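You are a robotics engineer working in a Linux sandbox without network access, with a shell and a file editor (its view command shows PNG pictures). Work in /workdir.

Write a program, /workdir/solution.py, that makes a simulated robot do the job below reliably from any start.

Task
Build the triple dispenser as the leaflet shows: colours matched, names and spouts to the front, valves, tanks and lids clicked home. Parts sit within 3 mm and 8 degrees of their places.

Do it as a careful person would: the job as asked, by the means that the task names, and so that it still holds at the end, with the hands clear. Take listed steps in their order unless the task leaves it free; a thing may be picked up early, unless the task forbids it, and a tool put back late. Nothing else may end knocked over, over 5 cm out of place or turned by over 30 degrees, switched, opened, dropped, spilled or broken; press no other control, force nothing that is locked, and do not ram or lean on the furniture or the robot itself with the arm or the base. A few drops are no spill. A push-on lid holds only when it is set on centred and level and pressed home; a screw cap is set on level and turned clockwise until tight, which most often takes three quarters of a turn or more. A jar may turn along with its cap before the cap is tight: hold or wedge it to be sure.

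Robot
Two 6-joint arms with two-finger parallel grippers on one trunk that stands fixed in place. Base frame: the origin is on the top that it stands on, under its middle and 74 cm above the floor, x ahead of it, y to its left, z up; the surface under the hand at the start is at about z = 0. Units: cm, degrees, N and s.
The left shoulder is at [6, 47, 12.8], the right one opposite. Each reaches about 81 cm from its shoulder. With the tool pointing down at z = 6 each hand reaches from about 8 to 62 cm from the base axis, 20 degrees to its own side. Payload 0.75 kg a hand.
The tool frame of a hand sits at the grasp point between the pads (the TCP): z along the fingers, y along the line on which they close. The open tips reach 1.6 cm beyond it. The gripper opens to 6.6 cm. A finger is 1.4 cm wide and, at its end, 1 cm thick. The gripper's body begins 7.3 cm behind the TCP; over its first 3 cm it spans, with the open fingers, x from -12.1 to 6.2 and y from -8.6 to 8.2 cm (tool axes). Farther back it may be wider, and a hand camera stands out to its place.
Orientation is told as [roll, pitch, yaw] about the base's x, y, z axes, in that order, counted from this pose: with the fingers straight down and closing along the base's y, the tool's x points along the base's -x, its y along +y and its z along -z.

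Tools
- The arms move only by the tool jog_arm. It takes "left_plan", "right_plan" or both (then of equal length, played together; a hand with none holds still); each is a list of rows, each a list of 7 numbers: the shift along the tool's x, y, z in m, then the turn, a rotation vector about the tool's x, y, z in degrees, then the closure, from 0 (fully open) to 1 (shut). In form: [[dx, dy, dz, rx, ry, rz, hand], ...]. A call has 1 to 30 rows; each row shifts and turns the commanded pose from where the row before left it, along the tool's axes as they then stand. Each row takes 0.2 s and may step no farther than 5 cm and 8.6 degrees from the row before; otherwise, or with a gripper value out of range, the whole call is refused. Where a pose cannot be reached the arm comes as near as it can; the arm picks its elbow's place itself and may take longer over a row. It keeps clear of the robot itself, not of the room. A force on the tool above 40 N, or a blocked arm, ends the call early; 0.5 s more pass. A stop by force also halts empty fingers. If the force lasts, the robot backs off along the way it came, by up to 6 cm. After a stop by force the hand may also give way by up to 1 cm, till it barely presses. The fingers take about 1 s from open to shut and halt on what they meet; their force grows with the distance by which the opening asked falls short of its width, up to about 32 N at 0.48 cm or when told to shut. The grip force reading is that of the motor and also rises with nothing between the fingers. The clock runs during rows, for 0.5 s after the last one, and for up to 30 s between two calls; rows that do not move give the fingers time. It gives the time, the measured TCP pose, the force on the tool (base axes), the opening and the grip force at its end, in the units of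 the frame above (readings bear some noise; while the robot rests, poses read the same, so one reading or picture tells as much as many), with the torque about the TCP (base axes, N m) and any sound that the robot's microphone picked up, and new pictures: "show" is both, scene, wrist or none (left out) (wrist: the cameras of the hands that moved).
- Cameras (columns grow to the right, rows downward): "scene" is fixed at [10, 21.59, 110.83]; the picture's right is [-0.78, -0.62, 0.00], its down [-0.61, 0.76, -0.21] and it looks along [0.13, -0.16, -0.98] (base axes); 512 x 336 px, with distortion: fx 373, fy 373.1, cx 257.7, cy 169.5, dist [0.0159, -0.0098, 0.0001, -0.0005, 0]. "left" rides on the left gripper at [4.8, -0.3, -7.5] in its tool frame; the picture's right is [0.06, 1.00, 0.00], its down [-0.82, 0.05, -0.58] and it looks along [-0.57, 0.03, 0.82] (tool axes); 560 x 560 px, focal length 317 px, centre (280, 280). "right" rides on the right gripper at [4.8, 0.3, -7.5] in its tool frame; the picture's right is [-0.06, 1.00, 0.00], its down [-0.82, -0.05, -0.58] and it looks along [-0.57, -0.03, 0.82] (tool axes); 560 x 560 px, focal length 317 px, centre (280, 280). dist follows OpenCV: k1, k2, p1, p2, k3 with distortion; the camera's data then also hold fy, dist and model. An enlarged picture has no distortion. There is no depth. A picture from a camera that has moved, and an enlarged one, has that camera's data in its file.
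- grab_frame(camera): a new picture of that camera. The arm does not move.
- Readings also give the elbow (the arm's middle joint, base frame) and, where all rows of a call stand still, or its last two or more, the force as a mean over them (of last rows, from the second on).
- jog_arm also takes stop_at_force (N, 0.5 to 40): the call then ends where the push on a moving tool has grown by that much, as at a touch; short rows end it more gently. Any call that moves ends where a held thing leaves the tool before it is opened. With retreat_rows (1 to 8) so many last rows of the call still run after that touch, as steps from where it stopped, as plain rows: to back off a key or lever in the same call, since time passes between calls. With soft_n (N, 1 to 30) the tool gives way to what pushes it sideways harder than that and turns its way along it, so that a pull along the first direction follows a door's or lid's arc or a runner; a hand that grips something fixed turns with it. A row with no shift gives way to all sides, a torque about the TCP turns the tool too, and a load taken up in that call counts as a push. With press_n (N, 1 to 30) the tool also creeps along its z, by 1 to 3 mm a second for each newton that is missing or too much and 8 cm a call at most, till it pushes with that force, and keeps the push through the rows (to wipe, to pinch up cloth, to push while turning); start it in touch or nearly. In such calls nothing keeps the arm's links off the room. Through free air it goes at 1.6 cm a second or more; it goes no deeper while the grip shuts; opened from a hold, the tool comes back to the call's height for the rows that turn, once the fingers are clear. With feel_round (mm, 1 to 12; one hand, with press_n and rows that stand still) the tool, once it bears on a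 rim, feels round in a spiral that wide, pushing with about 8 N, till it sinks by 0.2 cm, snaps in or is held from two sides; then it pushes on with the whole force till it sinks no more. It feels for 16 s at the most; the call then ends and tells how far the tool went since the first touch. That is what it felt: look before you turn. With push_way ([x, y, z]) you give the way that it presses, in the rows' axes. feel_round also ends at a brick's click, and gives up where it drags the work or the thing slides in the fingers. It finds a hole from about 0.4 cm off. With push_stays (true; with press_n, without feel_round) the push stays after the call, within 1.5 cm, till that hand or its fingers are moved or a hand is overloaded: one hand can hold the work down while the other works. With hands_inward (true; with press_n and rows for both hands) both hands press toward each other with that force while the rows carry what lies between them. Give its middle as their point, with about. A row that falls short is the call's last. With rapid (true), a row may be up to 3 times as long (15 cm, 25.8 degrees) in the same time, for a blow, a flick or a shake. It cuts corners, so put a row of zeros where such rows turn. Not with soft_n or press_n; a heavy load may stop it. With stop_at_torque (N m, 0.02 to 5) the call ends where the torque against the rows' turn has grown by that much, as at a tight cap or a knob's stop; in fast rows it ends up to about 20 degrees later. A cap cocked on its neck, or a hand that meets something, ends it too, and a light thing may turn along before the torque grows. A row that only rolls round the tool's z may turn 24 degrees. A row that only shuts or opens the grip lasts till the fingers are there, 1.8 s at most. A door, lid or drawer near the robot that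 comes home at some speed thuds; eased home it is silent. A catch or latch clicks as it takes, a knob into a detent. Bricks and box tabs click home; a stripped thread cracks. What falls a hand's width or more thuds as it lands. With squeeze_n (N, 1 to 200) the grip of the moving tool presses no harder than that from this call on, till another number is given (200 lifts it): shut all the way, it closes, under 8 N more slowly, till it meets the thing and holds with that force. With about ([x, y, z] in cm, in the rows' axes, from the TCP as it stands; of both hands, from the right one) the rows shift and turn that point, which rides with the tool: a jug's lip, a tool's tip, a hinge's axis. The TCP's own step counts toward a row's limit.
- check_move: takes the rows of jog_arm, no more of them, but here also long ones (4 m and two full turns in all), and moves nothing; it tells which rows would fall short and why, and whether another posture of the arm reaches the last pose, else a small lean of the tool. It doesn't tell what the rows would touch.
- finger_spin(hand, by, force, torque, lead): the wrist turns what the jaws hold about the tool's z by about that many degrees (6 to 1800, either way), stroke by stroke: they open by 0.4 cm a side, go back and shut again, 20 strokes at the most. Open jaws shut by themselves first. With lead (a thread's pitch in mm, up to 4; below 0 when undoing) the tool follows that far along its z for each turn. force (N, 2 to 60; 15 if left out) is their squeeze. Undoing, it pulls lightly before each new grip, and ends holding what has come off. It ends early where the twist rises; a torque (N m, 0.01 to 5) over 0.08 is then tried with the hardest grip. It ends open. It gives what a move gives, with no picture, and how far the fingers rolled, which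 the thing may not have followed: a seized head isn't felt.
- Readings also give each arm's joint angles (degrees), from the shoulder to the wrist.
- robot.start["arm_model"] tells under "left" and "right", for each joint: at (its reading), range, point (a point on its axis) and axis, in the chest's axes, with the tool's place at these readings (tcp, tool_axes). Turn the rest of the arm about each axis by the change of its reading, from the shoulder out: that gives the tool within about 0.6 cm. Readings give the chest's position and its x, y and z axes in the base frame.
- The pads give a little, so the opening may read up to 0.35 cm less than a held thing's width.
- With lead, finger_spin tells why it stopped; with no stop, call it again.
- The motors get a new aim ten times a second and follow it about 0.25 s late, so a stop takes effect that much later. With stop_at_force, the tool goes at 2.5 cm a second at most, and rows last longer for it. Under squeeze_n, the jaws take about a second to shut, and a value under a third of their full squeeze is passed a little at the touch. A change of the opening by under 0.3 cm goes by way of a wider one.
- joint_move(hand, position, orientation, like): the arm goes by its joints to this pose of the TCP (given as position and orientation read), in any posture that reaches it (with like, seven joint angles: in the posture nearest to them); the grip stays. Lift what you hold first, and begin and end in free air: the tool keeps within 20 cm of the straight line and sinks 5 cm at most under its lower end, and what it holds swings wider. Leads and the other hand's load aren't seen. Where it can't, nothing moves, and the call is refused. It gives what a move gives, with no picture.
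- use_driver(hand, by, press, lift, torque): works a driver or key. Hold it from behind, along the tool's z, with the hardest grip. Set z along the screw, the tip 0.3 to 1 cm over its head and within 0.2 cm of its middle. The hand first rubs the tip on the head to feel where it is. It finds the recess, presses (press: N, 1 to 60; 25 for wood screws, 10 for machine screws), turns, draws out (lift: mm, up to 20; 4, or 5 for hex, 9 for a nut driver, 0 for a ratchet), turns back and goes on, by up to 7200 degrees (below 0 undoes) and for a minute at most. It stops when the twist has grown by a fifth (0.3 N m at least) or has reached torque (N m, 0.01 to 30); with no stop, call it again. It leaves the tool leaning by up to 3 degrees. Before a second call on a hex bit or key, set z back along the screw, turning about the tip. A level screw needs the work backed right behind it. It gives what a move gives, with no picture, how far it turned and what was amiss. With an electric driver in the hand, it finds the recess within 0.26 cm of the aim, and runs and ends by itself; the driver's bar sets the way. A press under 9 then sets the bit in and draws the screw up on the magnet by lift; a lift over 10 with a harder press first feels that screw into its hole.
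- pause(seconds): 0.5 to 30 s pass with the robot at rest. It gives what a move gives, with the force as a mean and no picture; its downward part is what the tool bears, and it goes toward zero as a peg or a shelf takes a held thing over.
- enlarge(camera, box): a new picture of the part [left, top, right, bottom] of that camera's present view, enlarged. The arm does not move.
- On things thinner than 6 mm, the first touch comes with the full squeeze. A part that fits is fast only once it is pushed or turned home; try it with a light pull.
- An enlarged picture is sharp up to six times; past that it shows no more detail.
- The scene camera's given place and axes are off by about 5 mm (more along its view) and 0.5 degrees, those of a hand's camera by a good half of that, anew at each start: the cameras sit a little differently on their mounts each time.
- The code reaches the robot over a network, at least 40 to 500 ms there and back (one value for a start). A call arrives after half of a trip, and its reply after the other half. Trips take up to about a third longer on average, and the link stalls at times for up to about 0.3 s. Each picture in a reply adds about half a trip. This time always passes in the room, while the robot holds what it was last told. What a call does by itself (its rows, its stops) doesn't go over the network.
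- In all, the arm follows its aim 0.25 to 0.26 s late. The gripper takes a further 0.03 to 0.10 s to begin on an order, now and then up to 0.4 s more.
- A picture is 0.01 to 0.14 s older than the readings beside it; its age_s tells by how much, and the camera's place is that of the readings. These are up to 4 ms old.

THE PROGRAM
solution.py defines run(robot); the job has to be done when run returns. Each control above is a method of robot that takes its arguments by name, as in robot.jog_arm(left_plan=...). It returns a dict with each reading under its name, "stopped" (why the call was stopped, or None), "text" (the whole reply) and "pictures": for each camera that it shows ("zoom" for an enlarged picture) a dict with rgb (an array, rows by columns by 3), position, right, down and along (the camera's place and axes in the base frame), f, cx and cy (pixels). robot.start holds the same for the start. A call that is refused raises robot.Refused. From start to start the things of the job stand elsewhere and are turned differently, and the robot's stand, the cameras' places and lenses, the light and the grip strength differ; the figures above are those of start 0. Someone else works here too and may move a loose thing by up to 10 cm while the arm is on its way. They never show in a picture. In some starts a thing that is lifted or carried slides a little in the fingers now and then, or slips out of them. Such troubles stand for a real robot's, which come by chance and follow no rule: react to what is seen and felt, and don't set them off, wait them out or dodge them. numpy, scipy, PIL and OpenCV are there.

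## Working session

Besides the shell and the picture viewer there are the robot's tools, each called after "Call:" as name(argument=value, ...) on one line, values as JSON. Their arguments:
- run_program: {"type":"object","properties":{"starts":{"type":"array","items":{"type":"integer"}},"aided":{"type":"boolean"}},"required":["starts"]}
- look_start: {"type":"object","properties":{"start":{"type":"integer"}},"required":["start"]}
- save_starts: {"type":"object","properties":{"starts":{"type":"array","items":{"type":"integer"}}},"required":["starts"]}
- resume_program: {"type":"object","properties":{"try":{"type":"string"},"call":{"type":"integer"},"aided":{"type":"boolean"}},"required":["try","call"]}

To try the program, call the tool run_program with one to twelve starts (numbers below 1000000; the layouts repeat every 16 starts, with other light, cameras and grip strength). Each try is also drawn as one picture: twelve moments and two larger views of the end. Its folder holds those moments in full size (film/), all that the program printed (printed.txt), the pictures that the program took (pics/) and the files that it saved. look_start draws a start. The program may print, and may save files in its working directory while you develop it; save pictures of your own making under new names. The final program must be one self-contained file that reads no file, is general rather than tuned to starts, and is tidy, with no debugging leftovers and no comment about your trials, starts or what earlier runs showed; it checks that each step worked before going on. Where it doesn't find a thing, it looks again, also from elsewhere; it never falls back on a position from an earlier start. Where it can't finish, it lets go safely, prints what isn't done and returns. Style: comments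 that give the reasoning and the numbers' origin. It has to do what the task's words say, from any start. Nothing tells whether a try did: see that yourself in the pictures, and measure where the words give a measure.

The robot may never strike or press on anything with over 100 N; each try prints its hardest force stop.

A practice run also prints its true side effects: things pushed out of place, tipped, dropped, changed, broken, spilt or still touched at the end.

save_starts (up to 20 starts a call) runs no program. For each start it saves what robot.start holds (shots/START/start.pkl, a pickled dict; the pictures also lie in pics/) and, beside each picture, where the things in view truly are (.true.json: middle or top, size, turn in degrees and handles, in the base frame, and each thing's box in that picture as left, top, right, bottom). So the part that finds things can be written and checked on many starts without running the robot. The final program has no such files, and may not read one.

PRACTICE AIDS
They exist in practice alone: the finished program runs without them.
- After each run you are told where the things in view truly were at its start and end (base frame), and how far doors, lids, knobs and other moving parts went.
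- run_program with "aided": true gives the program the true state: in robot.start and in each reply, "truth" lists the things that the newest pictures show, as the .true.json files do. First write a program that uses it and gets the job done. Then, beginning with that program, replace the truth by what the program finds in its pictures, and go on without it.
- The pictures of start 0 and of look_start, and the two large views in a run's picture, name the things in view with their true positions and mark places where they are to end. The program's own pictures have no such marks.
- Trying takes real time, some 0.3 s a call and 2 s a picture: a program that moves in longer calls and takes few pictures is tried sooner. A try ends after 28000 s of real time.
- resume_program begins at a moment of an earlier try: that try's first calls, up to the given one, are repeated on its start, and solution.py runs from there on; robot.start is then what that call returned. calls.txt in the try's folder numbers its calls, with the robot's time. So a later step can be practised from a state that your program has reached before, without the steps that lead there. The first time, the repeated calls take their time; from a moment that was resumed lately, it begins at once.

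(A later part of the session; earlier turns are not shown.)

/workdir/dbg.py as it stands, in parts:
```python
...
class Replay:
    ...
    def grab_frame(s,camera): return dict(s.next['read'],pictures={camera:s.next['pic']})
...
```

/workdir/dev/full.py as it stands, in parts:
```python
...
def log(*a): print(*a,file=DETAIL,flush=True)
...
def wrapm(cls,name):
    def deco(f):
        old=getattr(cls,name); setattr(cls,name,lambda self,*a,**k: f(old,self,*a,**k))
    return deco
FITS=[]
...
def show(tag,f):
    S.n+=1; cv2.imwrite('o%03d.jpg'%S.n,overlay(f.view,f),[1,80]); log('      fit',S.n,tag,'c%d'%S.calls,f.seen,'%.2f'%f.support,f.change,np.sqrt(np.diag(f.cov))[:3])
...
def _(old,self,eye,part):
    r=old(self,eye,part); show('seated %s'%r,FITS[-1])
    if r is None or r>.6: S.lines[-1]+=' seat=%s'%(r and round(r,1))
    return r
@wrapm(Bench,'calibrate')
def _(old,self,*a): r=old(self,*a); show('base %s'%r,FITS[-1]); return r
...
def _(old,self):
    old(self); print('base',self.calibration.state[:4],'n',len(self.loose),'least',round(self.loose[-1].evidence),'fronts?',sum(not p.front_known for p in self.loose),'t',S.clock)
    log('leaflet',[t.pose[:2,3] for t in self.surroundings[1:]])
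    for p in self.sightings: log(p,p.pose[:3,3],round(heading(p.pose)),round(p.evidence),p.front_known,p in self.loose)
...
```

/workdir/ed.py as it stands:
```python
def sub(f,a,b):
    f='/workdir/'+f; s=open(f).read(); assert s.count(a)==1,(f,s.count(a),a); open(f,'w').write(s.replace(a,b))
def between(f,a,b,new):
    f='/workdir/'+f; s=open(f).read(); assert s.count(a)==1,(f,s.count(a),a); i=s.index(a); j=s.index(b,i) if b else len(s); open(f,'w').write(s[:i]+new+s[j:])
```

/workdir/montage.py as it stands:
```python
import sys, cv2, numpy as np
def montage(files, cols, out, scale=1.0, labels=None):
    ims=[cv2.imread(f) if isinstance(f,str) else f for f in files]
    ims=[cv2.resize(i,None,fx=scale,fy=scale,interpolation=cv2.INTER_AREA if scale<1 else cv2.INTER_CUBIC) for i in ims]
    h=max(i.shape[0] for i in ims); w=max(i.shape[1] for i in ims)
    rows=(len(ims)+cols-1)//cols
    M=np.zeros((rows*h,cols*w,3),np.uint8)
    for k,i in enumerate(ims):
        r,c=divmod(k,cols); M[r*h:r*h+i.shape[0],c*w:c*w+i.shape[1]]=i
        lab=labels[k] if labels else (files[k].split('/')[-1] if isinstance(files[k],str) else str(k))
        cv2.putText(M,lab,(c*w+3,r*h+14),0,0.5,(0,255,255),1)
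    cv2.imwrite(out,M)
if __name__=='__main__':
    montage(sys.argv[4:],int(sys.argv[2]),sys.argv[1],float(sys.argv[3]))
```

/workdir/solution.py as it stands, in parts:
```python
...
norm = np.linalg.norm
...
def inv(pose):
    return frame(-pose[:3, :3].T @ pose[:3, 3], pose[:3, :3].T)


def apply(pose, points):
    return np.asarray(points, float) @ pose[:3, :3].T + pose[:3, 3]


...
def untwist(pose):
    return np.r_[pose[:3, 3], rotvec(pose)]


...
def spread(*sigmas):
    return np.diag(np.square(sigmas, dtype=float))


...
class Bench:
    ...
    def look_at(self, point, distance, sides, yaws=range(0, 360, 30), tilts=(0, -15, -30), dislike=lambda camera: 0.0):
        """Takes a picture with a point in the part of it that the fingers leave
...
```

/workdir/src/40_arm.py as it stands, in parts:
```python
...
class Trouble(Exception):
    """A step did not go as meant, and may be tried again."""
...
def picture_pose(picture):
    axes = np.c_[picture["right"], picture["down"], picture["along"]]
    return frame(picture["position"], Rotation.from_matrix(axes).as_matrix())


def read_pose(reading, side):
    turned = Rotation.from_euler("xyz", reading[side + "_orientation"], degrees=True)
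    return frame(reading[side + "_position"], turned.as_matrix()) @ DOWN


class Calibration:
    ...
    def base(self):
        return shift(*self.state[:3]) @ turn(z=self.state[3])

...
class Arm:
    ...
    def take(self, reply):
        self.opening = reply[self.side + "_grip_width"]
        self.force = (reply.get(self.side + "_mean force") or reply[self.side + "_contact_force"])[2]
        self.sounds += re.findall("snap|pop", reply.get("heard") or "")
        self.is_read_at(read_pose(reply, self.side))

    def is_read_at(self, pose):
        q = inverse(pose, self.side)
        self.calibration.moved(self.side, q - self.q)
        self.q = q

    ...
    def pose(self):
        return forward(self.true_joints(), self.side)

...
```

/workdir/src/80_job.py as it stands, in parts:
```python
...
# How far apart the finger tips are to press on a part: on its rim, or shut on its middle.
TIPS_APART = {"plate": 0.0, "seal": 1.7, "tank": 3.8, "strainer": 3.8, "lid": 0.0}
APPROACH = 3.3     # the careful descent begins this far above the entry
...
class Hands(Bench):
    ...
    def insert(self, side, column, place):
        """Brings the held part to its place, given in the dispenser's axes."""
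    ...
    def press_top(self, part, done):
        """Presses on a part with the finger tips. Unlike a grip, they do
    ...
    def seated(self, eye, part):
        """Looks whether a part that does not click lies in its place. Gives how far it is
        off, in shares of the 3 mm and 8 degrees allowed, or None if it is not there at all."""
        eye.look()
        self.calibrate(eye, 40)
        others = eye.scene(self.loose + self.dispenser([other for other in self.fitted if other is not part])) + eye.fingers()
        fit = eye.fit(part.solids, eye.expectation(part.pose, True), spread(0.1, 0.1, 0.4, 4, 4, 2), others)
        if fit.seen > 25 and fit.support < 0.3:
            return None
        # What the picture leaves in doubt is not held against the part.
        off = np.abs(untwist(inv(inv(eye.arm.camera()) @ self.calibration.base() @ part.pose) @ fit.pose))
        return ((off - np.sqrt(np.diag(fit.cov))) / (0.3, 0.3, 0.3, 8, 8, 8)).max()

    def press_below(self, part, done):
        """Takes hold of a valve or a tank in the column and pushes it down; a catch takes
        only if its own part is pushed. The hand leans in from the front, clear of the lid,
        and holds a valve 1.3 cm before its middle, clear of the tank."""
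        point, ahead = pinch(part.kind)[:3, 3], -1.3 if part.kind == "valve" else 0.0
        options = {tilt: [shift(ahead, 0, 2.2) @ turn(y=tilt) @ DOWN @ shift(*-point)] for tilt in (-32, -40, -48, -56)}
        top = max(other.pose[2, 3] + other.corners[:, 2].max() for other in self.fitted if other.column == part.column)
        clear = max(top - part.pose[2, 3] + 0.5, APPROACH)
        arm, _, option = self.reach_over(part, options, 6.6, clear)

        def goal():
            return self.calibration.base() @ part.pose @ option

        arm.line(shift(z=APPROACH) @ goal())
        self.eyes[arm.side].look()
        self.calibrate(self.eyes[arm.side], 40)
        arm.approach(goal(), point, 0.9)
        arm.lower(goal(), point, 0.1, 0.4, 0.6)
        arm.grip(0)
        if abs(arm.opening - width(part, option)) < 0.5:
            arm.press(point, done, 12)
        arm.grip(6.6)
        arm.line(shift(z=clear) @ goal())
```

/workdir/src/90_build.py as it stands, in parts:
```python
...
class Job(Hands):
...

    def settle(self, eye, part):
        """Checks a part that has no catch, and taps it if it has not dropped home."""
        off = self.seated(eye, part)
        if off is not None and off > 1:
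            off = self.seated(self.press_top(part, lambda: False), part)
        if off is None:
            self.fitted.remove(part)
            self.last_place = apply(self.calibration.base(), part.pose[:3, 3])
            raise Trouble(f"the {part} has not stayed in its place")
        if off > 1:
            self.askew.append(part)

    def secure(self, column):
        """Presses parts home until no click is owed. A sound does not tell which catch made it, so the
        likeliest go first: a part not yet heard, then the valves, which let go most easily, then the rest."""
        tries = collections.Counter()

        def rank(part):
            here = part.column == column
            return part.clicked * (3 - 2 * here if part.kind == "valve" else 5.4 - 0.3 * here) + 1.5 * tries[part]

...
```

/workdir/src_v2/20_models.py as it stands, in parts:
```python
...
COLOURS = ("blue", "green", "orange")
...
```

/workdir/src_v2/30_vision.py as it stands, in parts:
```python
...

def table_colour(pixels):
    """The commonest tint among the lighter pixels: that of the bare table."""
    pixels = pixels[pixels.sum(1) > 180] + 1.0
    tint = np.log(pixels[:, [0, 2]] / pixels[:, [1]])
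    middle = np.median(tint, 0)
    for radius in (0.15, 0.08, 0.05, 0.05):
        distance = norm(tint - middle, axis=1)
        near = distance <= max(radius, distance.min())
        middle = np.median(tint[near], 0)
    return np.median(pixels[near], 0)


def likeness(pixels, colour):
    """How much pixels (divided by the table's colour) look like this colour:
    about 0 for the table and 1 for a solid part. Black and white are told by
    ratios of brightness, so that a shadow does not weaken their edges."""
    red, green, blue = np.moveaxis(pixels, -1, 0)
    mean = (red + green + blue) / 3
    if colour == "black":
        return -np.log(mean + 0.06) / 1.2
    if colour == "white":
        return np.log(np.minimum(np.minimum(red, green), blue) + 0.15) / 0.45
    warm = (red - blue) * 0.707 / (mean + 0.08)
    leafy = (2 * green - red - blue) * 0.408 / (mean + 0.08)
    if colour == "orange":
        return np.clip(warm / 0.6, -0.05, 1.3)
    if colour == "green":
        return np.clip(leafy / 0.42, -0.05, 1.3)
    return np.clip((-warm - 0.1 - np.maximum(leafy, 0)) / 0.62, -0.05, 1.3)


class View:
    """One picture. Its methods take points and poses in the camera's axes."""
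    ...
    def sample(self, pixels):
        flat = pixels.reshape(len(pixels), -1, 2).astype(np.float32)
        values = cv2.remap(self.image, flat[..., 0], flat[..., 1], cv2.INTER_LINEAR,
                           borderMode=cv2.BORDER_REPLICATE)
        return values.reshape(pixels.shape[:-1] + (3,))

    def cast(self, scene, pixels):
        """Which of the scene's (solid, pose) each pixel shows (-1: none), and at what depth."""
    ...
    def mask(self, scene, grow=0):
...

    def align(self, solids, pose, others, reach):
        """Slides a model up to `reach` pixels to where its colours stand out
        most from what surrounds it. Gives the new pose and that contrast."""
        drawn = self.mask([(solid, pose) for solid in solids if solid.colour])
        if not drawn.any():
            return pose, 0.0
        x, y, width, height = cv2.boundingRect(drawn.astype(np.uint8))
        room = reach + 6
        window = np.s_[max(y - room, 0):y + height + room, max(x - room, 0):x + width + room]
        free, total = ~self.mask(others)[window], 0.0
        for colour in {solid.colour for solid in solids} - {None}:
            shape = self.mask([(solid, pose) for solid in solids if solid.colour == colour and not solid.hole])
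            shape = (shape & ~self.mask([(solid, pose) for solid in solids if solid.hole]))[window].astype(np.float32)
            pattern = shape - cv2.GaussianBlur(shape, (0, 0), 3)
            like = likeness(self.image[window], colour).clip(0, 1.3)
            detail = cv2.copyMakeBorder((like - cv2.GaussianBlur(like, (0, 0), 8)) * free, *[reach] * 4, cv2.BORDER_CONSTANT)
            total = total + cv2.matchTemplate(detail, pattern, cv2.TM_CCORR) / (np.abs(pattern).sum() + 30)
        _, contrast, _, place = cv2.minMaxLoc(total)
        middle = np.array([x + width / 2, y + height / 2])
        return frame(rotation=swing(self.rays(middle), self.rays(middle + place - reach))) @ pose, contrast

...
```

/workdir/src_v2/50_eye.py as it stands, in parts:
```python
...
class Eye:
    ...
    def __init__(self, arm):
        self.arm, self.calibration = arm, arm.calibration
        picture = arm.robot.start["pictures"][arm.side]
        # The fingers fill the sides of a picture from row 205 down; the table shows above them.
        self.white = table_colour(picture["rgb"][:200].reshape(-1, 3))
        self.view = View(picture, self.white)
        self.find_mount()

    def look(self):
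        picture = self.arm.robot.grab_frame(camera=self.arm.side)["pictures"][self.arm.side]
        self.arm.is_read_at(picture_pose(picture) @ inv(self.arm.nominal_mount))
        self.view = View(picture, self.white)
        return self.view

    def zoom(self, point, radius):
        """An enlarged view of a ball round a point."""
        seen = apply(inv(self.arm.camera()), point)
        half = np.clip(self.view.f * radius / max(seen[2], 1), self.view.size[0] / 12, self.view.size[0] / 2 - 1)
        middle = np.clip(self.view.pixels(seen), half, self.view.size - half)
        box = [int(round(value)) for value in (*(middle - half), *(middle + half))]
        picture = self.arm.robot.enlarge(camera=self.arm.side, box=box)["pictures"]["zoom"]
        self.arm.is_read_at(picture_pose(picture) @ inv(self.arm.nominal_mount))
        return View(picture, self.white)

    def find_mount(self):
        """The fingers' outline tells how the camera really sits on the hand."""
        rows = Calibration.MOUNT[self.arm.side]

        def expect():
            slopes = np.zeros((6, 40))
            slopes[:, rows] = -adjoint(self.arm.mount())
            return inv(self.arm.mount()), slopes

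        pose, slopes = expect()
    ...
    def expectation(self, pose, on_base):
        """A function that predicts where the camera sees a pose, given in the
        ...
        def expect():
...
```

View /tmp/m.png

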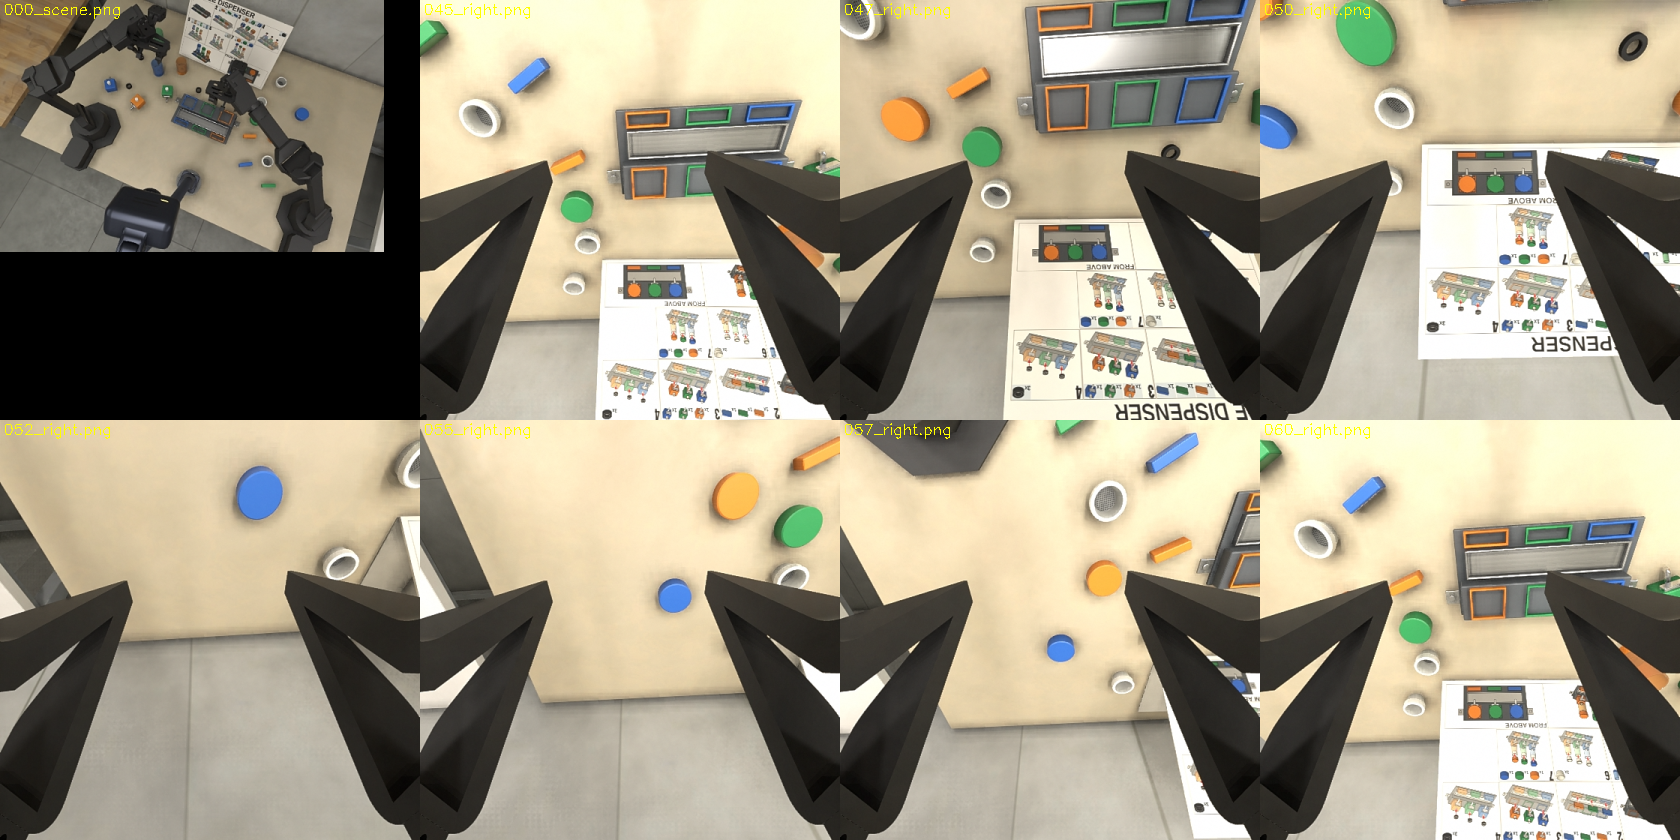

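```bash
cd /workdir; cat > /tmp/expo.py <<'E'
import sys,glob,json; sys.path.insert(0,'/workdir')
import numpy as np, cv2
from PIL import Image
exec(open('/workdir/src/10_geom.py').read()); exec(open('/workdir/src/20_models.py').read()); exec(open('/workdir/src/30_vision.py').read())
np.set_printoptions(precision=2,suppress=True)
for d in sorted(glob.glob('runs/035_*'))+sorted(glob.glob('shots/*')):
    out=[]
    for side in('left','right'):
        im=np.array(Image.open(f'{d}/pics/000_{side}.png').convert('RGB'))
        w=table_colour(im[:200].reshape(-1,3)); out.append(w)
    print(d,*out)
im0=np.array(Image.open('runs/035_start97/pics/000_right.png').convert('RGB')); w=table_colour(im0[:200].reshape(-1,3))
im=np.array(Image.open('runs/035_start97/pics/047_right.png').convert('RGB'))
for name,(x,y) in dict(lid=(87,158),plate=(172,108),rim=(277,140),green=(190,195),table=(130,250)).items():
    p=im[y-1:y+2,x-1:x+2].reshape(-1,3).mean(0); print(name,p,[round(float(likeness(p/w,c)),2) for c in COLOURS])
E
python3 /tmp/expo.py
```

```text
runs/035_start101 [162. 151. 124.] [147. 131. 106.]
runs/035_start102 [146. 134. 114.] [150. 139. 118.]
runs/035_start103 [145. 134. 110.] [150. 135. 107.]
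runs/035_start104 [137. 128. 106.] [132. 124. 104.]
runs/035_start106 [128. 128. 105.] [123. 112.  89.]
runs/035_start107 [152. 147. 129.] [142. 127. 104.]
runs/035_start110 [143. 128. 101.] [144. 126.  99.]
runs/035_start111 [170. 156. 133.] [169. 167. 149.]
runs/035_start96 [135. 128. 111.] [183. 170. 147.]
runs/035_start97 [137. 126. 101.] [128. 130. 128.]
runs/035_start98 [143. 133. 110.] [129. 119.  97.]
runs/035_start99 [117. 107.  87.] [140. 128. 102.]
shots/0 [165. 137. 106.] [168. 155. 129.]
shots/1 [140. 140. 120.] [145. 134. 110.]
shots/10 [141. 128. 103.] [146. 139. 118.]
shots/11 [137. 125. 105.] [167. 156. 133.]
shots/12 [149. 134. 105.] [115.  95.  71.]
shots/13 [139. 130. 110.] [156. 143. 120.]
shots/14 [164. 150. 127.] [151. 142. 120.]
shots/15 [149. 133. 105.] [229. 203. 160.]
shots/2 [119. 114.  98.] [129. 125. 109.]
shots/3 [160. 141. 109.] [182. 155. 118.]
shots/4 [155. 142. 120.] [141. 128. 106.]
shots/5 [154. 138. 115.] [154. 144. 120.]
shots/6 [145. 135. 112.] [167. 152. 122.]
shots/7 [138. 135. 120.] [152. 141. 121.]
shots/8 [148. 135. 109.] [140. 130. 109.]
shots/9 [158. 153. 130.] [175. 167. 145.]
lid [254.44 162.11  64.44] [-0.05, 0.0, 1.3]
plate [254.44 161.    61.89] [-0.05, 0.0, 1.3]
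rim [209.56 133.11  75.56] [-0.05, -0.05, 1.06]
green [ 66.78 164.11  93.11] [-0.05, 1.3, -0.05]
table [52.89 50.33 43.  ] [-0.05, 0.05, 0.2]
```

```bash
cd /workdir; P=runs/035_start97/pics; python3 montage.py /tmp/m.png 4 0.6 $P/000_right.png $P/037_right.png $P/040_right.png $P/042_right.png shots/15/pics/000_right.png shots/12/pics/000_right.png runs/035_start96/pics/000_right.png runs/035_start99/pics/000_left.png
cat > /tmp/expo2.py <<'E'
import sys,glob,json
import numpy as np, cv2
from PIL import Image
exec(open('/workdir/src/10_geom.py').read()); exec(open('/workdir/src/20_models.py').read()); exec(open('/workdir/src/30_vision.py').read())
for d in ['runs/035_start97','runs/035_start96','runs/035_start111']:
  for side in ('left','right'):
    print(d,side,' '.join('%d,%d,%d'%tuple(table_colour(np.array(Image.open(f).convert('RGB'))[:200].reshape(-1,3))) for f in sorted(glob.glob(f'{d}/pics/*_{side}.png'))[:16]))
E
python3 /tmp/expo2.py
```

```text
runs/035_start97 left 137,126,101 146,134,108 135,124,98 143,132,105 157,146,119 91,91,87 168,155,126 147,135,109 136,125,99 153,141,112 144,133,107 162,149,121 162,150,122 145,134,108 146,135,108 154,142,113
runs/035_start97 right 128,130,128 255,255,223 256,252,212 141,136,124 256,253,211 214,195,160 238,217,176 224,205,168 254,232,193 254,233,193 256,254,213 234,214,175 248,227,184 247,225,185 255,237,197 255,236,196
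runs/035_start96 left 135,128,111 146,139,123 133,125,108 136,129,112 157,149,131 93,96,98 143,136,120 160,153,136 136,128,111 152,143,124 153,146,130 155,147,131
runs/035_start96 right 183,170,147 175,163,139 169,157,133 179,165,142 181,168,146 177,164,142 167,154,130 193,179,154 178,165,144 178,165,143 196,182,156 162,149,126 148,135,115 128,116,97 153,139,118 155,142,120
runs/035_start111 left 170,156,133 184,168,145 163,148,125 170,154,132 174,159,136 101,100,100 178,162,139 166,152,130 165,150,127 163,149,126 170,155,133 179,164,141
runs/035_start111 right 169,167,149 159,156,138 153,151,133 162,159,140 164,161,144 164,161,143 149,146,128 151,149,132 164,162,144 165,162,145 158,157,141 146,144,127 152,150,134 130,128,113 147,145,130 159,158,142
```

View /tmp/m.png

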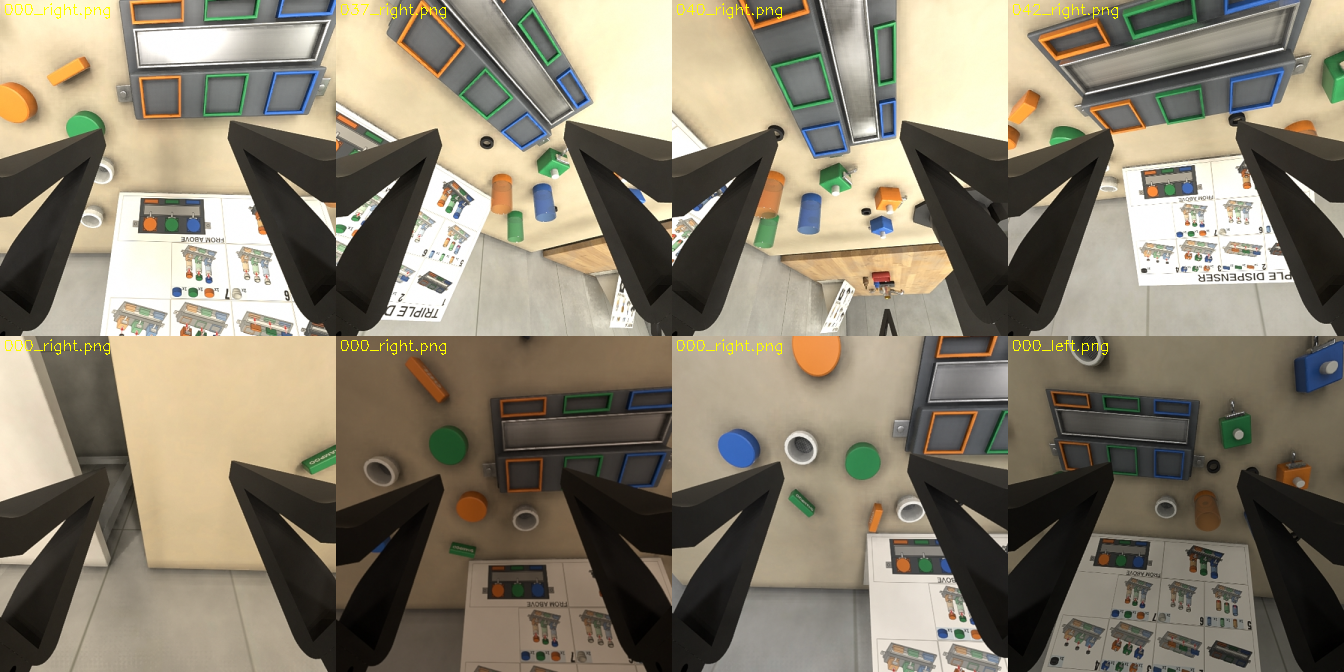

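```bash
cd /workdir; for s in 102 103 104 107 111; do echo "#### $s"; tail -2 runs/035_start$s/printed.txt | head -1; done; sed -n '/^== /,/^DONE/p' runs/035_start107/detail.txt | cut -c1-150 | sed -n '12,75p'
```

```text
#### 102
o.pla r16 sought wedge0 seat=1.4
#### 103
o.pla r0 x2 wedge0 seat=2.2
#### 104
o.pla l0 sought; b.pla l0 sought seat=1.8
#### 107
o.pla r0 x2 wedge1 seat=1.8
#### 111
g.pla r-24 x2 seat=1.5
      held moved [-0.02 -0.01  0.12  0.00 -0.07  0.12] w 1.3
      fit 11 base True c64 241 0.90 [-0.02  0.04 -0.11 -0.04  0.10 -0.06] [0.01 0.01 0.05]
      fit 12 held c64 60 0.67 [-0.01 -0.00  0.01  0.11 -0.09  0.24] [0.02 0.03 0.04]
      held moved [ 0.00  0.01 -0.01  0.09 -0.11 -0.24] w 1.3
      fit 13 base True c67 248 0.93 [ 0.03  0.02 -0.04 -0.04  0.11 -0.03] [0.01 0.01 0.05]
      fit 14 held c67 59 0.78 [-0.01 -0.04  0.03 -0.03 -0.05  0.01] [0.02 0.02 0.03]
      held moved [ 0.04  0.01 -0.03  0.05  0.03 -0.01] w 1.3
  approach (1.8,) from [ 0.18 -0.05  3.78 -0.08 -0.10 -0.08]
    c68 [-0.11 -0.06  3.08  0.03  0.67 -0.24] F [0.50 1.30 1.60] step [-0.09  0.21  0.89  0.34 -1.13]
    c69 [-0.06  0.05  2.60  0.22  0.56 -0.21] F [0.60 1.20 2.20] step [-0.00  0.35  0.60 -0.14 -1.09]
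    c70 [-0.06  0.06  1.76  0.13  0.57 -0.17] F [0.20 1.40 2.10] step [-0.00  0.34  0.93 -0.15 -1.28]
      fit 15 base True c71 208 0.97 [-0.01 -0.03  0.03 -0.09  0.11 -0.05] [0.01 0.01 0.07]
      fit 16 held c71 166 0.86 [ 0.02 -0.00  0.02 -0.14  0.04 -0.04] [0.02 0.01 0.02]
      held moved [-0.00 -0.02 -0.02 -0.04  0.14  0.04] w 1.3
  lower [0.70 0.37 0.60] from [-0.02  0.10  1.72  0.09  0.48 -0.26] drag 2.1
    c72 [ 0.15 -0.12  1.23 -0.15  0.11 -0.08] F [0.80 1.60 1.50] step [ 0.00  0.08  0.58 -0.09 -0.66]
    c73 [ 0.15 -0.10  0.90 -0.35  0.13 -0.08] F [-0.60 -1.00  1.30] step [ 0.00  0.21  0.35  0.28 -0.63]
    c74 [ 0.04  0.05  0.77  0.07  0.40 -0.15] F [0.90 1.50 1.80] step [-0.00  0.05  0.29  0.27 -0.45]
  lower [0.08 0.40] from [ 0.04  0.05  0.77  0.07  0.40 -0.15] drag 2.1
    c75 [ 0.03  0.10  0.55  0.17  0.30 -0.14] F [1.10 0.50 4.90] step [ 0.00  0.24  0.36  0.00 -0.59]
    c76 [ 0.03  0.08  0.53  0.17  0.30 -0.14] F [-1.20 -4.40  3.00] step [-0.00 -0.11 -0.16 -0.00  0.26]
  blocked
  press 12
    c77 [ 0.03  0.07  0.52  0.17  0.40 -0.13] F [0.80 1.00 8.90] step [-0.00  0.20  0.15 -0.00 -0.07]
    c78 [ 0.02  0.06  0.50  0.19  0.60 -0.23] F [ 0.50 -1.30  8.40] step [-0.00  0.20  0.15 -0.00 -0.07]
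    c79 [ 0.03  0.06  0.47  0.19  0.60 -0.23] F [-0.40 -1.40 11.30] step [-0.00  0.20  0.15 -0.00 -0.07]
    c80 [-0.06 -0.06 -0.13 -0.10  0.73 -0.21] F [-0.30 -0.80  4.70] step [-0.00  0.20  0.15 -0.00 -0.07]
  pressed True
  lower [0.08 0.40] from [-0.06 -0.06 -0.13 -0.10  0.73 -0.21] drag 2.1
DONE o.pla r0 x2 wedge1
```

```bash
cd /workdir; for s in 102 104; do grep -B1 -A1 "sought c" runs/035_start$s/detail.txt | cut -c1-140; done; for s in 102 103; do grep -B12 -A9 "press 12" runs/035_start$s/detail.txt | cut -c1-120; done
```

```text
      fit 14 held c74 153 0.59 [ 0.02  0.00 -0.01 -0.61  0.06 -0.04] [0.02 0.04 0.04]
      fit 15 sought c74 167 0.67 [-0.01  0.02  0.29  1.18 -0.33 -1.12] [0.03 0.02 0.03]
      held moved [-0.02 -0.02  0.00 -0.07  0.61  0.02] w 1.27
      fit 12 held c65 50 0.54 [ 0.00  0.03  0.02  0.36 -0.03 -0.02] [0.02 0.02 0.03]
      fit 13 sought c65 66 0.67 [-0.04  0.07  0.56  2.71 -0.01 -1.08] [0.03 0.05 0.05]
      held moved [ 0.02  0.00 -0.02 -0.03  0.36  0.02] w 1.26
--
      fit 24 held c97 140 0.59 [-0.00  0.01  0.01 -0.16  0.04 -0.09] [0.02 0.02 0.03]
      fit 25 sought c97 145 0.63 [-0.03 -0.11  0.42 -5.41 -0.06  0.66] [0.03 0.03 0.04]
      held moved [ 0.01  0.00 -0.01  0.04 -0.16  0.10] w 1.26
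      fit 14 held c74 153 0.59 [ 0.02  0.00 -0.01 -0.61  0.06 -0.04] [0.02 0.04 0.04]
      fit 15 sought c74 167 0.67 [-0.01  0.02  0.29  1.18 -0.33 -1.12] [0.03 0.02 0.03]
      held moved [-0.02 -0.02  0.00 -0.07  0.61  0.02] w 1.27
  lower [0.70 0.37 0.60] from [-0.02  0.18  1.78 -0.38  0.34  0.27] drag 1.6
    c75 [-0.09 -0.04  1.40 -0.39  0.38 -0.06] F [0.50 1.60 1.70] step [ 0.00  0.14  0.45 -0.15 -0.49]
    c76 [-0.03  0.02  1.09 -0.29  0.39  0.03] F [0.90 1.80 2.00] step [ 0.00  0.19  0.38 -0.10 -0.78]
    c77 [-0.09 -0.02  0.76 -0.28  0.39  0.03] F [0.60 1.40 2.20] step [ 0.00  0.17  0.42 -0.06 -0.71]
  lower [0.08 0.40] from [-0.09 -0.02  0.76 -0.28  0.39  0.03] drag 1.6
    c78 [-0.03 -0.04  0.43 -0.38  0.38  0.03] F [0.60 1.10 3.40] step [ 0.00  0.31  0.27 -0.01 -0.58]
    c79 [-0.02 -0.04  0.41 -0.38  0.29 -0.04] F [-0.40  0.60 11.10] step [ 0.00  0.27  0.23 -0.01 -0.50]
    c80 [-0.02 -0.04  0.41 -0.38  0.29 -0.05] F [ 1.70  4.20 10.30] step [ 0.00 -0.26 -0.22  0.01  0.48]
  blocked
  press 12
    c81 [-0.02 -0.03  0.41 -0.37  0.19 -0.02] F [ 0.90  3.80 12.00] step [ 0.00  0.18  0.12  0.03 -0.15]
    c82 [-0.02 -0.03  0.40 -0.06  0.12 -0.09] F [ 0.90  5.10 14.80] step [ 0.00  0.18  0.12  0.03 -0.15]
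  pressed False
DONE o.pla r16 sought wedge0
      fit 16 base True c85 352 0.95 [-0.00  0.00 -0.02  0.04 -0.10 -0.08] [0.01 0.01 0.03]
      fit 17 seated 1.3889228933211029 c85 56 0.59 [ 0.35  0.10  0.19 -4.89 -1.70 -0.25] [0.02 0.08 0.38]
 = press_top orange plate c85
      fit 18 base True c87 85 0.84 [-0.03  0.04 -0.11 -0.17  0.09  0.19] [0.02 0.02 0.03]
  over right 0 [61.39 20.92 90.83  0.05 68.41 -2.49]
  lower [0.70 0.37 0.60] from [-0.01  0.04  1.71  0.59  0.28  0.00] drag 0.9
    c72 [ 0.05  0.02  1.79  0.61  0.07 -0.01] F [-1.60 -6.30 -0.80] step [-0.00  0.21  0.30 -0.04 -0.39]
    c73 [ 0.04  0.04  1.79  0.61  0.07 -0.00] F [-0.90 -4.10  0.60] step [-0.00  0.21  0.29  0.06 -0.39]
    c74 [ 0.04  0.17  1.50  1.02 -0.13 -0.04] F [1.00 2.60 1.70] step [ 0.00  0.21  0.30  0.03 -0.37]
    c75 [-0.06  0.12  1.21  0.71  0.17 -0.04] F [-1.80 -6.40 -0.20] step [-0.00  0.23  0.27 -0.01 -0.15]
    c76 [ 0.01  0.10  1.04  0.71  0.07 -0.05] F [0.20 2.30 1.90] step [ 0.00  0.24  0.26 -0.14 -0.26]
    c77 [-0.04 -0.04  0.59  0.52  0.06  0.02] F [0.80 3.00 1.60] step [ 0.00  0.22  0.22 -0.04 -0.21]
  lower [0.08 0.40] from [-0.04 -0.04  0.59  0.52  0.06  0.02] drag 0.9
    c78 [-0.01  0.01  0.40  0.62  0.06  0.00] F [0.60 1.50 1.80] step [ 0.00  0.18  0.43  0.00 -0.61]
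    c79 [-0.01  0.01  0.27  0.62 -0.04 -0.00] F [-0.20  2.90 10.40] step [ 0.00  0.15  0.33  0.00 -0.48]
    c80 [-0.01  0.01  0.28  0.62 -0.04 -0.00] F [0.10 1.90 8.30] step [-0.00 -0.09 -0.20 -0.00  0.29]
  blocked
  press 12
    c81 [-0.01  0.02  0.28  0.52  0.06  0.01] F [-2.50 -7.10  5.50] step [-0.00  0.20  0.17  0.00 -0.07]
    c82 [-0.00  0.01  0.27  0.52 -0.04  0.00] F [ 0.40  3.50 13.30] step [-0.00  0.20  0.17  0.00 -0.07]
  pressed False
DONE o.pla r0 x2 wedge0
      fit 17 base True c85 333 0.97 [-0.04  0.02 -0.08 -0.08  0.29 -0.01] [0.01 0.01 0.04]
      fit 18 seated 2.1767674860816117 c85 47 0.96 [ 0.38  0.17  0.95 -0.58  4.86 -0.83] [0.02 0.03 0.06]
 = press_top orange plate c85
      fit 19 base True c87 114 0.96 [ 0.05 -0.02 -0.01  0.03  0.12 -0.09] [0.02 0.02 0.06]
  over right 0 [73.66 48.36 42.57 -2.28 90.27 -7.89]
```

```bash
cd /workdir; cat ed.py; cat > /tmp/e1.py <<'E'
import sys; sys.path.insert(0,'/workdir')
from ed import *
between('src/30_vision.py','def table_colour(pixels):','def likeness(pixels, colour):','''def table_colour(pixels):
    """The commonest tint among the lighter pixels: that of the bare table."""
    light = pixels.sum(1)
    pixels = pixels[light >= 0.75 * np.percentile(light, 75)] + 1.0
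    tint = np.log(pixels[:, [0, 2]] / pixels[:, [1]])
    middle = np.median(tint, 0)
    for radius in (0.15, 0.08, 0.05, 0.05):
        distance = norm(tint - middle, axis=1)
        near = distance <= max(radius, distance.min())
        middle = np.median(tint[near], 0)
    return np.median(pixels[near], 0)


''')
between('src/50_eye.py','        picture = arm.robot.start["pictures"][arm.side]','    def zoom(self, point, radius):','''        picture = arm.robot.start["pictures"][arm.side]
        # The fingers fill the sides of a picture from row 205 down.
        self.white, self.tints = table_colour(picture["rgb"][:200].reshape(-1, 3)), []
        self.view = View(picture, self.white)
        self.find_mount()

    def receive(self, reply, name):
        picture = reply["pictures"][name]
        self.arm.hear(reply)
        self.arm.is_read_at(picture_pose(picture) @ inv(self.arm.nominal_mount))
        return picture

    def look(self):
        picture = self.receive(self.arm.robot.grab_frame(camera=self.arm.side), self.arm.side)
        self.balance(picture)
        self.view = View(picture, self.white)
        return self.view

    def balance(self, picture):
        """Exposure and cast differ from camera to camera, so colours are told relative to
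        the table's. That is learnt from high views of the stretch before the leaflet."""
        camera = self.arm.camera()
        pixels = np.stack(np.meshgrid(np.arange(0, 560, 6), np.arange(0, 200, 6)), -1).reshape(-1, 2)
        rays = self.view.rays(pixels) @ camera[:3, :3].T
        ground = camera[:2, 3] + rays[:, :2] * camera[2, 3] / np.maximum(-rays[:, 2:], 0.01)
        columns, rows = pixels[(np.abs(ground - (28, 0)) < (18, 55)).all(1)].T
        if camera[2, 3] > 24 and len(rows) > len(pixels) / 2:
            self.tints.append(table_colour(picture["rgb"][rows, columns]))
            self.white = np.median(self.tints, 0)

''')
sub('src/50_eye.py','''        picture = self.arm.robot.enlarge(camera=self.arm.side, box=box)["pictures"]["zoom"]
        self.arm.is_read_at(picture_pose(picture) @ inv(self.arm.nominal_mount))
        return View(picture, self.white)
''','''        return View(self.receive(self.arm.robot.enlarge(camera=self.arm.side, box=box), "zoom"), self.white)
''')
sub('src/40_arm.py','''        self.sounds += re.findall("snap|pop", reply.get("heard") or "")
        self.is_read_at(read_pose(reply, self.side))
''','''        self.hear(reply)
        self.is_read_at(read_pose(reply, self.side))

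    def hear(self, reply):
        self.sounds += re.findall("snap|pop", reply.get("heard") or "")
''')
sub('src/30_vision.py','''    def align(self, solids, pose, others, reach):''','''    def coverage(self, solid, pose, others):
        """The share of a solid's visible face that shows its colour; 1 if too little is visible to tell."""
        pixels = np.argwhere(self.mask([(solid, pose)]))[::5, ::-1].astype(float)
        pixels = pixels[self.cast([(solid, pose)] + others, pixels)[0] == 0]
        return (likeness(self.sample(pixels[:, None]), solid.colour) > 0.3).mean() if len(pixels) > 60 else 1.0

    def align(self, solids, pose, others, reach):''')
between('src/80_job.py','        fit = eye.fit(part.solids, eye.expectation(part.pose, True), spread(0.1, 0.1, 0.4, 4, 4, 2), others)','    def press_below','''        expect = eye.expectation(part.pose, True)
        if part.kind == "plate":
            # Its outline merges with its rim's, but the slot leaves it no play, and an empty slot is dark.
            return 0.0 if eye.view.coverage(part.solids[0], expect()[0], others) > 0.6 else None
        fit = eye.fit(part.solids, expect, spread(0.1, 0.1, 0.4, 4, 4, 2), others)
        if fit.seen > 25 and fit.support < 0.3:
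            return None
        # What the picture leaves in doubt is not held against the part.
        off = np.abs(untwist(inv(expect()[0]) @ fit.pose))
        return ((off - np.sqrt(np.diag(fit.cov))) / (0.3, 0.3, 0.3, 8, 8, 8)).max()

''')
between('src/90_build.py','    def settle(self, eye, part):','    def secure','''    def settle(self, eye, part):
        """Checks a part that has no catch, if need be from a second place, and taps it if it has not dropped home."""
        place = apply(self.calibration.base(), part.pose[:3, 3])
        off = self.seated(eye, part)
        if off is None or off > 1:
            first = eye.arm.camera()[:3, 3]
            eye = self.look_at(place, 20, [eye.arm.side], dislike=lambda camera: 3 * (norm(camera[:3, 3] - first) < 10)) or eye
            off = self.seated(eye, part)
        if off is not None and off > 1:
            off = self.seated(self.press_top(part, lambda: False), part)
        if off is None:
            self.fitted.remove(part)
            self.last_place = place
            raise Trouble(f"the {part} has not stayed in its place")
        if off > 1:
            self.askew.append(part)

''')
sub('src/80_job.py','TIPS_APART = {"plate": 0.0, "seal"','TIPS_APART = {"seal"')
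sub('dev/full.py','''    r=old(self,eye,part); show('seated %s'%r,FITS[-1])
''','''    r=old(self,eye,part)
    if part.kind!='plate': show('seated %s'%r,FITS[-1])
''')
sub('dev/full.py','''@wrapm(Bench,'calibrate')''','''@wrapm(View,'coverage')
def _(old,self,*a): r=old(self,*a); log('      coverage %.2f'%r); return r
@wrapm(Bench,'calibrate')''')
sub('dev/full.py',"log('leaflet',","log('white',[e.white for e in self.eyes.values()],'leaflet',")
E
python3 /tmp/e1.py && python3 build.py dev/full.py && python3 -c "import ast;ast.parse(open('solution.py').read())" && timeout 300 python3 sim.py "range(0,1)" | tail -5
```

```text
def sub(f,a,b):
    f='/workdir/'+f; s=open(f).read(); assert s.count(a)==1,(f,s.count(a),a); open(f,'w').write(s.replace(a,b))
def between(f,a,b,new):
    f='/workdir/'+f; s=open(f).read(); assert s.count(a)==1,(f,s.count(a),a); i=s.index(a); j=s.index(b,i) if b else len(s); open(f,'w').write(s[:i]+new+s[j:])
0 [36. 10.] moves 23 max 5.8 cpu 70  
```

Call:
run_program(starts=[97,102], aided=true)

```text
start 97: the program ran to its end; ended at 1297 s after 709 calls; force stops 0; side effects: none; picture: runs/036_start97/film.png
truly, at the start (base frame, cm): name plate middle [16.1, -18.5, 1.2], turned 119.0 degrees; rubber seal middle [39.6, 12.6, 0.5], turned 169.0 degrees; strainer middle [20.7, -26.2, 1.5], turned -81.0 degrees; name plate middle [11.8, -29.9, 1.2], turned -66.0 degrees; rubber seal middle [28.7, 42.5, 0.5], turned 70.0 degrees; strainer middle [44.3, -15.2, 1.5], turned -53.0 degrees; name plate middle [28.1, -16.0, 1.2], turned 112.0 degrees; rubber seal middle [44.1, 44.1, 0.5], turned 79.0 degrees; strainer middle [56.9, -20.2, 1.5], turned 43.0 degrees; dosing valve middle [26.4, 50.3, 2.6], turned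 126.0 degrees; dispenser tank middle [40.8, 33.2, 4.0], turned -65.0 degrees; tank lid middle [46.6, -33.4, 1.2], turned -57.0 degrees; dosing valve middle [31.5, 24.4, 2.6], turned -70.0 degrees; dispenser tank middle [55.1, 39.7, 4.0], turned 177.0 degrees; tank lid middle [36.6, -16.0, 1.2], turned -91.0 degrees; dosing valve middle [21.9, 35.2, 2.6], turned -110.0 degrees
truly, at the end (base frame, cm): name plate middle [22.3, 13.5, 1.8], turned -90.0 degrees; rubber seal middle [31.5, 13.5, 6.9], turned 129.0 degrees; strainer middle [20.7, -26.2, 1.5], turned -81.0 degrees; name plate middle [22.3, 5.0, 1.8], turned -90.0 degrees; rubber seal middle [31.5, 5.0, 6.9], turned 31.0 degrees; strainer middle [44.3, -15.2, 1.5], turned -53.0 degrees; name plate middle [22.3, -3.5, 1.8], turned -90.0 degrees; rubber seal middle [31.5, 5.0, 7.8], turned 17.0 degrees; strainer middle [56.9, -20.2, 1.5], turned 43.0 degrees; dosing valve middle [30.2, 13.5, 5.4], turned -90.0 degrees; dispenser tank middle [40.8, 33.2, 4.0], turned -65.0 degrees; tank lid middle [46.6, -33.4, 1.2], turned -57.0 degrees; dosing valve middle [30.2, 5.0, 5.4], turned -90.0 degrees; dispenser tank middle [55.1, 39.7, 4.0], turned 177.0 degrees; tank lid middle [36.6, -16.0, 1.2], turned -91.0 degrees; dosing valve middle [30.2, -3.5, 5.4], turned -90.0 degrees
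base [31.38  4.95 -0.00 -0.17] n 18 least 12 fronts? 2 t 83.8
Trying again: the seal has not stayed in its place.
Trying again: no seal is to be seen.
Trying again: no seal is to be seen.
Trying again: no seal is to be seen.
Trying again: no seal is to be seen.
Trying again: no seal is to be seen.
Trying again: no seal is to be seen.
Giving up: no seal is to be seen.
Not done: orange seal, blue tank, green tank, orange tank, blue strainer, green strainer, orange strainer, blue lid, green lid, orange lid, green seal (askew).
g.pla r0; o.pla r0; b.pla r-16; g.val l0 snap; b.val l0 snap; o.val l0 snap; sea l0 seat=None seat=1.9 seat=None; sea l0 x2 sought wedge0 pop sought snap wedge0 seat=1.6 seat=1.4 seat=1.6; sea l0 pop wedge1 | PINCHv snap
owed 0 cpu 346

start 102: the program ran to its end; ended at 1471 s after 1041 calls; force stops 0; side effects: none; picture: runs/036_start102/film.png
truly, at the start (base frame, cm): name plate middle [21.3, 1.8, 1.2], turned 176.0 degrees; rubber seal middle [21.4, -14.1, 0.5], turned 20.0 degrees; strainer middle [62.9, -25.4, 1.5], turned -171.0 degrees; name plate middle [14.0, -7.1, 1.2], turned -82.0 degrees; rubber seal middle [22.0, -3.5, 0.5], turned -147.0 degrees; strainer middle [44.5, 2.5, 1.5], turned -62.0 degrees; name plate middle [59.2, -17.5, 1.2], turned 41.0 degrees; rubber seal middle [44.2, 11.0, 0.5], turned 52.0 degrees; strainer middle [31.0, -25.8, 1.5], turned -126.0 degrees; dosing valve middle [34.2, 40.4, 2.6], turned -105.0 degrees; dispenser tank middle [39.7, 29.1, 4.0], turned -65.0 degrees; tank lid middle [37.8, -44.0, 1.2], turned 33.0 degrees; dosing valve middle [23.3, 19.3, 2.6], turned -84.0 degrees; dispenser tank middle [47.2, 38.1, 4.0], turned -124.0 degrees; tank lid middle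 [45.0, -14.1, 1.2], turned -109.0 degrees; dosing valve middle [26.4, 28.2, 2.6], turned -104.0 degrees
truly, at the end (base frame, cm): name plate middle [27.3, 8.5, 1.8], turned -90.0 degrees; name plate middle [27.3, 0.0, 1.8], turned -90.0 degrees; strainer middle [36.5, 8.6, 14.1], turned -100.0 degrees; name plate middle [27.3, -8.5, 1.8], turned -90.0 degrees; rubber seal middle [36.5, 0.1, 6.9], turned -28.0 degrees; dosing valve middle [35.2, 8.5, 5.4], turned -90.0 degrees; dispenser tank middle [36.5, 8.5, 10.4], turned -89.0 degrees; tank lid middle [36.5, 8.5, 14.8], turned 33.0 degrees; dosing valve middle [35.2, 0.0, 5.4], turned -90.0 degrees; dispenser tank middle [36.5, 0.0, 10.4], turned -163.0 degrees; tank lid middle [36.5, 0.0, 14.8], turned -149.0 degrees; dosing valve middle [35.2, -8.5, 5.4], turned -90.0 degrees; dispenser tank middle [36.5, -8.5, 10.4], turned 155.0 degrees; tank lid middle [36.5, -8.5, 14.8], turned 135.0 degrees
base [36.51  0.23 -0.10  0.41] n 18 least 17 fronts? 1 t 82.5
The dispenser is built.
o.pla r16 wedge0; b.pla l0 x2 sought; g.pla l0; b.val l0 snap; g.val l0 wedge1 snap; o.val l0 relay; o.val r0 snap; sea r0; sea l0; sea l-8 seat=None seat=2.6; str l-8 relay; b.tan l0 | TOPt PINCHv TOPt snap; g.tan l-8 | TOPt snap; o.tan l-32 | TOPt PINCHv TOPt snap; str r0; str r-16; str l0 x2; o.lid r0 | TOPl PINCHv TOPl snap pop PINCHv snap; g.lid r-16 pop | TOPl PINCHv snap TOPl PINCHv PINCHv PINCHv TOPl snap pop PINCHv snap; b.lid r-32 x2 pop | TOPl snap PINCHv snap
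owed 0 cpu 195
```

```bash
cd /workdir; grep -n "seated\|^== seal\|coverage\|press_top seal" runs/036_start97/detail.txt | cut -c1-150; grep -n "seated\|^== seal\|coverage\|press_top seal" runs/036_start102/detail.txt | cut -c1-150
```

```text
62:      coverage 1.00
95:      coverage 0.99
133:      coverage 0.99
242:== seal [28.78 42.36] left tilt 0 cost 0.0 -> green t401 c247 [-59.01  29.64  74.92   0.00  75.44   1.05]
275:      fit 61 seated None c275 41 0.29 [ 0.01 -0.10  0.14 -0.16  0.31 -0.10] [0.05 0.03 0.14]
277:      fit 63 seated 1.9301613788494507 c278 24 0.33 [-0.02  0.03  0.06 -0.46  0.77 -0.01] [0.08 0.08 0.12]
278: = press_top seal c278
299:      fit 66 seated None c295 35 0.29 [-0.01 -0.10  0.11 -0.04 -0.02  0.08] [0.06 0.04 0.19]
301:== seal [44.13 43.87] left tilt 0 cost 0.0 -> green t534 c328 [-59.00  29.70  74.82   0.00  75.48   1.13]
368:      fit 81 seated 1.5932854296507608 c376 39 0.33 [ 0.04 -0.05 -0.01  0.23 -0.13 -0.05] [0.06 0.04 0.15]
370:      fit 83 seated 1.3737921921916494 c379 31 0.65 [-0.03 -0.02  0.16 -0.36 -0.15 -0.00] [0.06 0.09 0.11]
371: = press_top seal c379
388:      fit 86 seated 1.5976479070155511 c391 36 0.36 [ 0.00 -0.00 -0.06  0.20 -0.39 -0.00] [0.06 0.04 0.18]
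390:== seal [39.54 12.51] left tilt 0 cost 0.0 -> blue t692 c424 [-53.01  16.68  95.79   0.00  67.53   7.15]
433:      fit 95 seated 0.2939094275754831 c458 37 0.92 [-0.30 -0.42 -0.16  3.41 -2.93 -0.14] [0.04 0.03 0.10]
70:      coverage 1.00
107:      coverage 1.00
144:      coverage 1.00
289:== seal [ 22.17 -13.62] right tilt 0 cost 0.0 -> orange t386 c253 [51.89 29.69 74.94  0.00 75.36 -8.03]
324:      fit 68 seated 0.1982402581792611 c283 43 1.00 [-0.24  0.45  0.10 -2.90 -1.44 -0.05] [0.02 0.04 0.08]
326:== seal [21.88 -3.38] left tilt 0 cost 0.1 -> blue t424 c283 [-51.66  29.27  75.65   0.00  75.09   8.34]
365:      fit 77 seated 0.27952468179225337 c318 32 0.91 [-0.32 -0.32 -0.27  2.40 -3.40 -0.16] [0.05 0.03 0.12]
367:== seal [44.60 11.83] left tilt -8 cost 0.7 -> green t472 c318 [-56.92  38.02  60.68  -0.45  73.31   3.19]
402:      fit 86 seated None c348 45 0.22 [ 0.02 -0.03  0.12 -0.45 -0.00  0.05] [0.07 0.04 0.13]
404:      fit 88 seated 2.593161003779769 c351 23 0.35 [-0.01 -0.00  0.03  0.30 -0.73  0.02] [0.05 0.10 0.13]
405: = press_top seal c351
430:      fit 91 seated 0.5476878267444732 c372 28 0.89 [-0.16 -0.35 -0.50  4.78 -1.66 -0.18] [0.06 0.04 0.16]
752:      fit 134 seated 0.011953089051155275 c639 123 0.88 [-0.02  0.05  0.04  1.13  0.57 -0.13] [0.06 0.05 0.05]
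790:      fit 143 seated 0.12808782555781797 c670 124 0.91 [ 0.02  0.01  0.02  0.33  0.33 -0.14] [0.05 0.03 0.05]
827:      fit 154 seated -0.00860740044151112 c701 121 0.88 [-0.00 -0.02 -0.01 -0.98  0.55 -0.08] [0.06 0.05 0.05]
```

```bash
cd /workdir; python3 - <<'E'
import cv2,numpy as np
fs=['036_start97/o061','036_start97/o063','036_start97/o066','036_start97/o095','036_start102/o068','036_start102/o086','036_start102/o088','036_start102/o134']
ims=[]
for f in fs:
    im=cv2.imread('runs/'+f+'.jpg'); m=(im[:,:,2]>200)&(im[:,:,1]<60)&(im[:,:,0]<60)
    y,x=np.median(np.argwhere(m),0).astype(int); r=100 if '134' not in f else 130
    im=cv2.copyMakeBorder(im,150,150,150,150,0)[y+150-r:y+150+r,x+150-r:x+150+r]
    ims.append(cv2.resize(im,(400,400),interpolation=cv2.INTER_CUBIC))
cv2.imwrite('/tmp/m.png',np.vstack([np.hstack(ims[:4]),np.hstack(ims[4:])]))
E
```

```text
numpy/_core/fromnumeric.py:3860: RuntimeWarning: Mean of empty slice.
  return _methods._mean(a, axis=axis, dtype=dtype,
numpy/_core/_methods.py:136: RuntimeWarning: invalid value encountered in divide
  ret = um.true_divide(
<stdin>:6: RuntimeWarning: invalid value encountered in cast
Traceback (most recent call last):
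  File "<stdin>", line 8, in <module>
cv2.error: OpenCV(4.12.0) /io/opencv/modules/imgproc/src/resize.cpp:4208: error: (-215:Assertion failed) !ssize.empty() in function 'resize'
```

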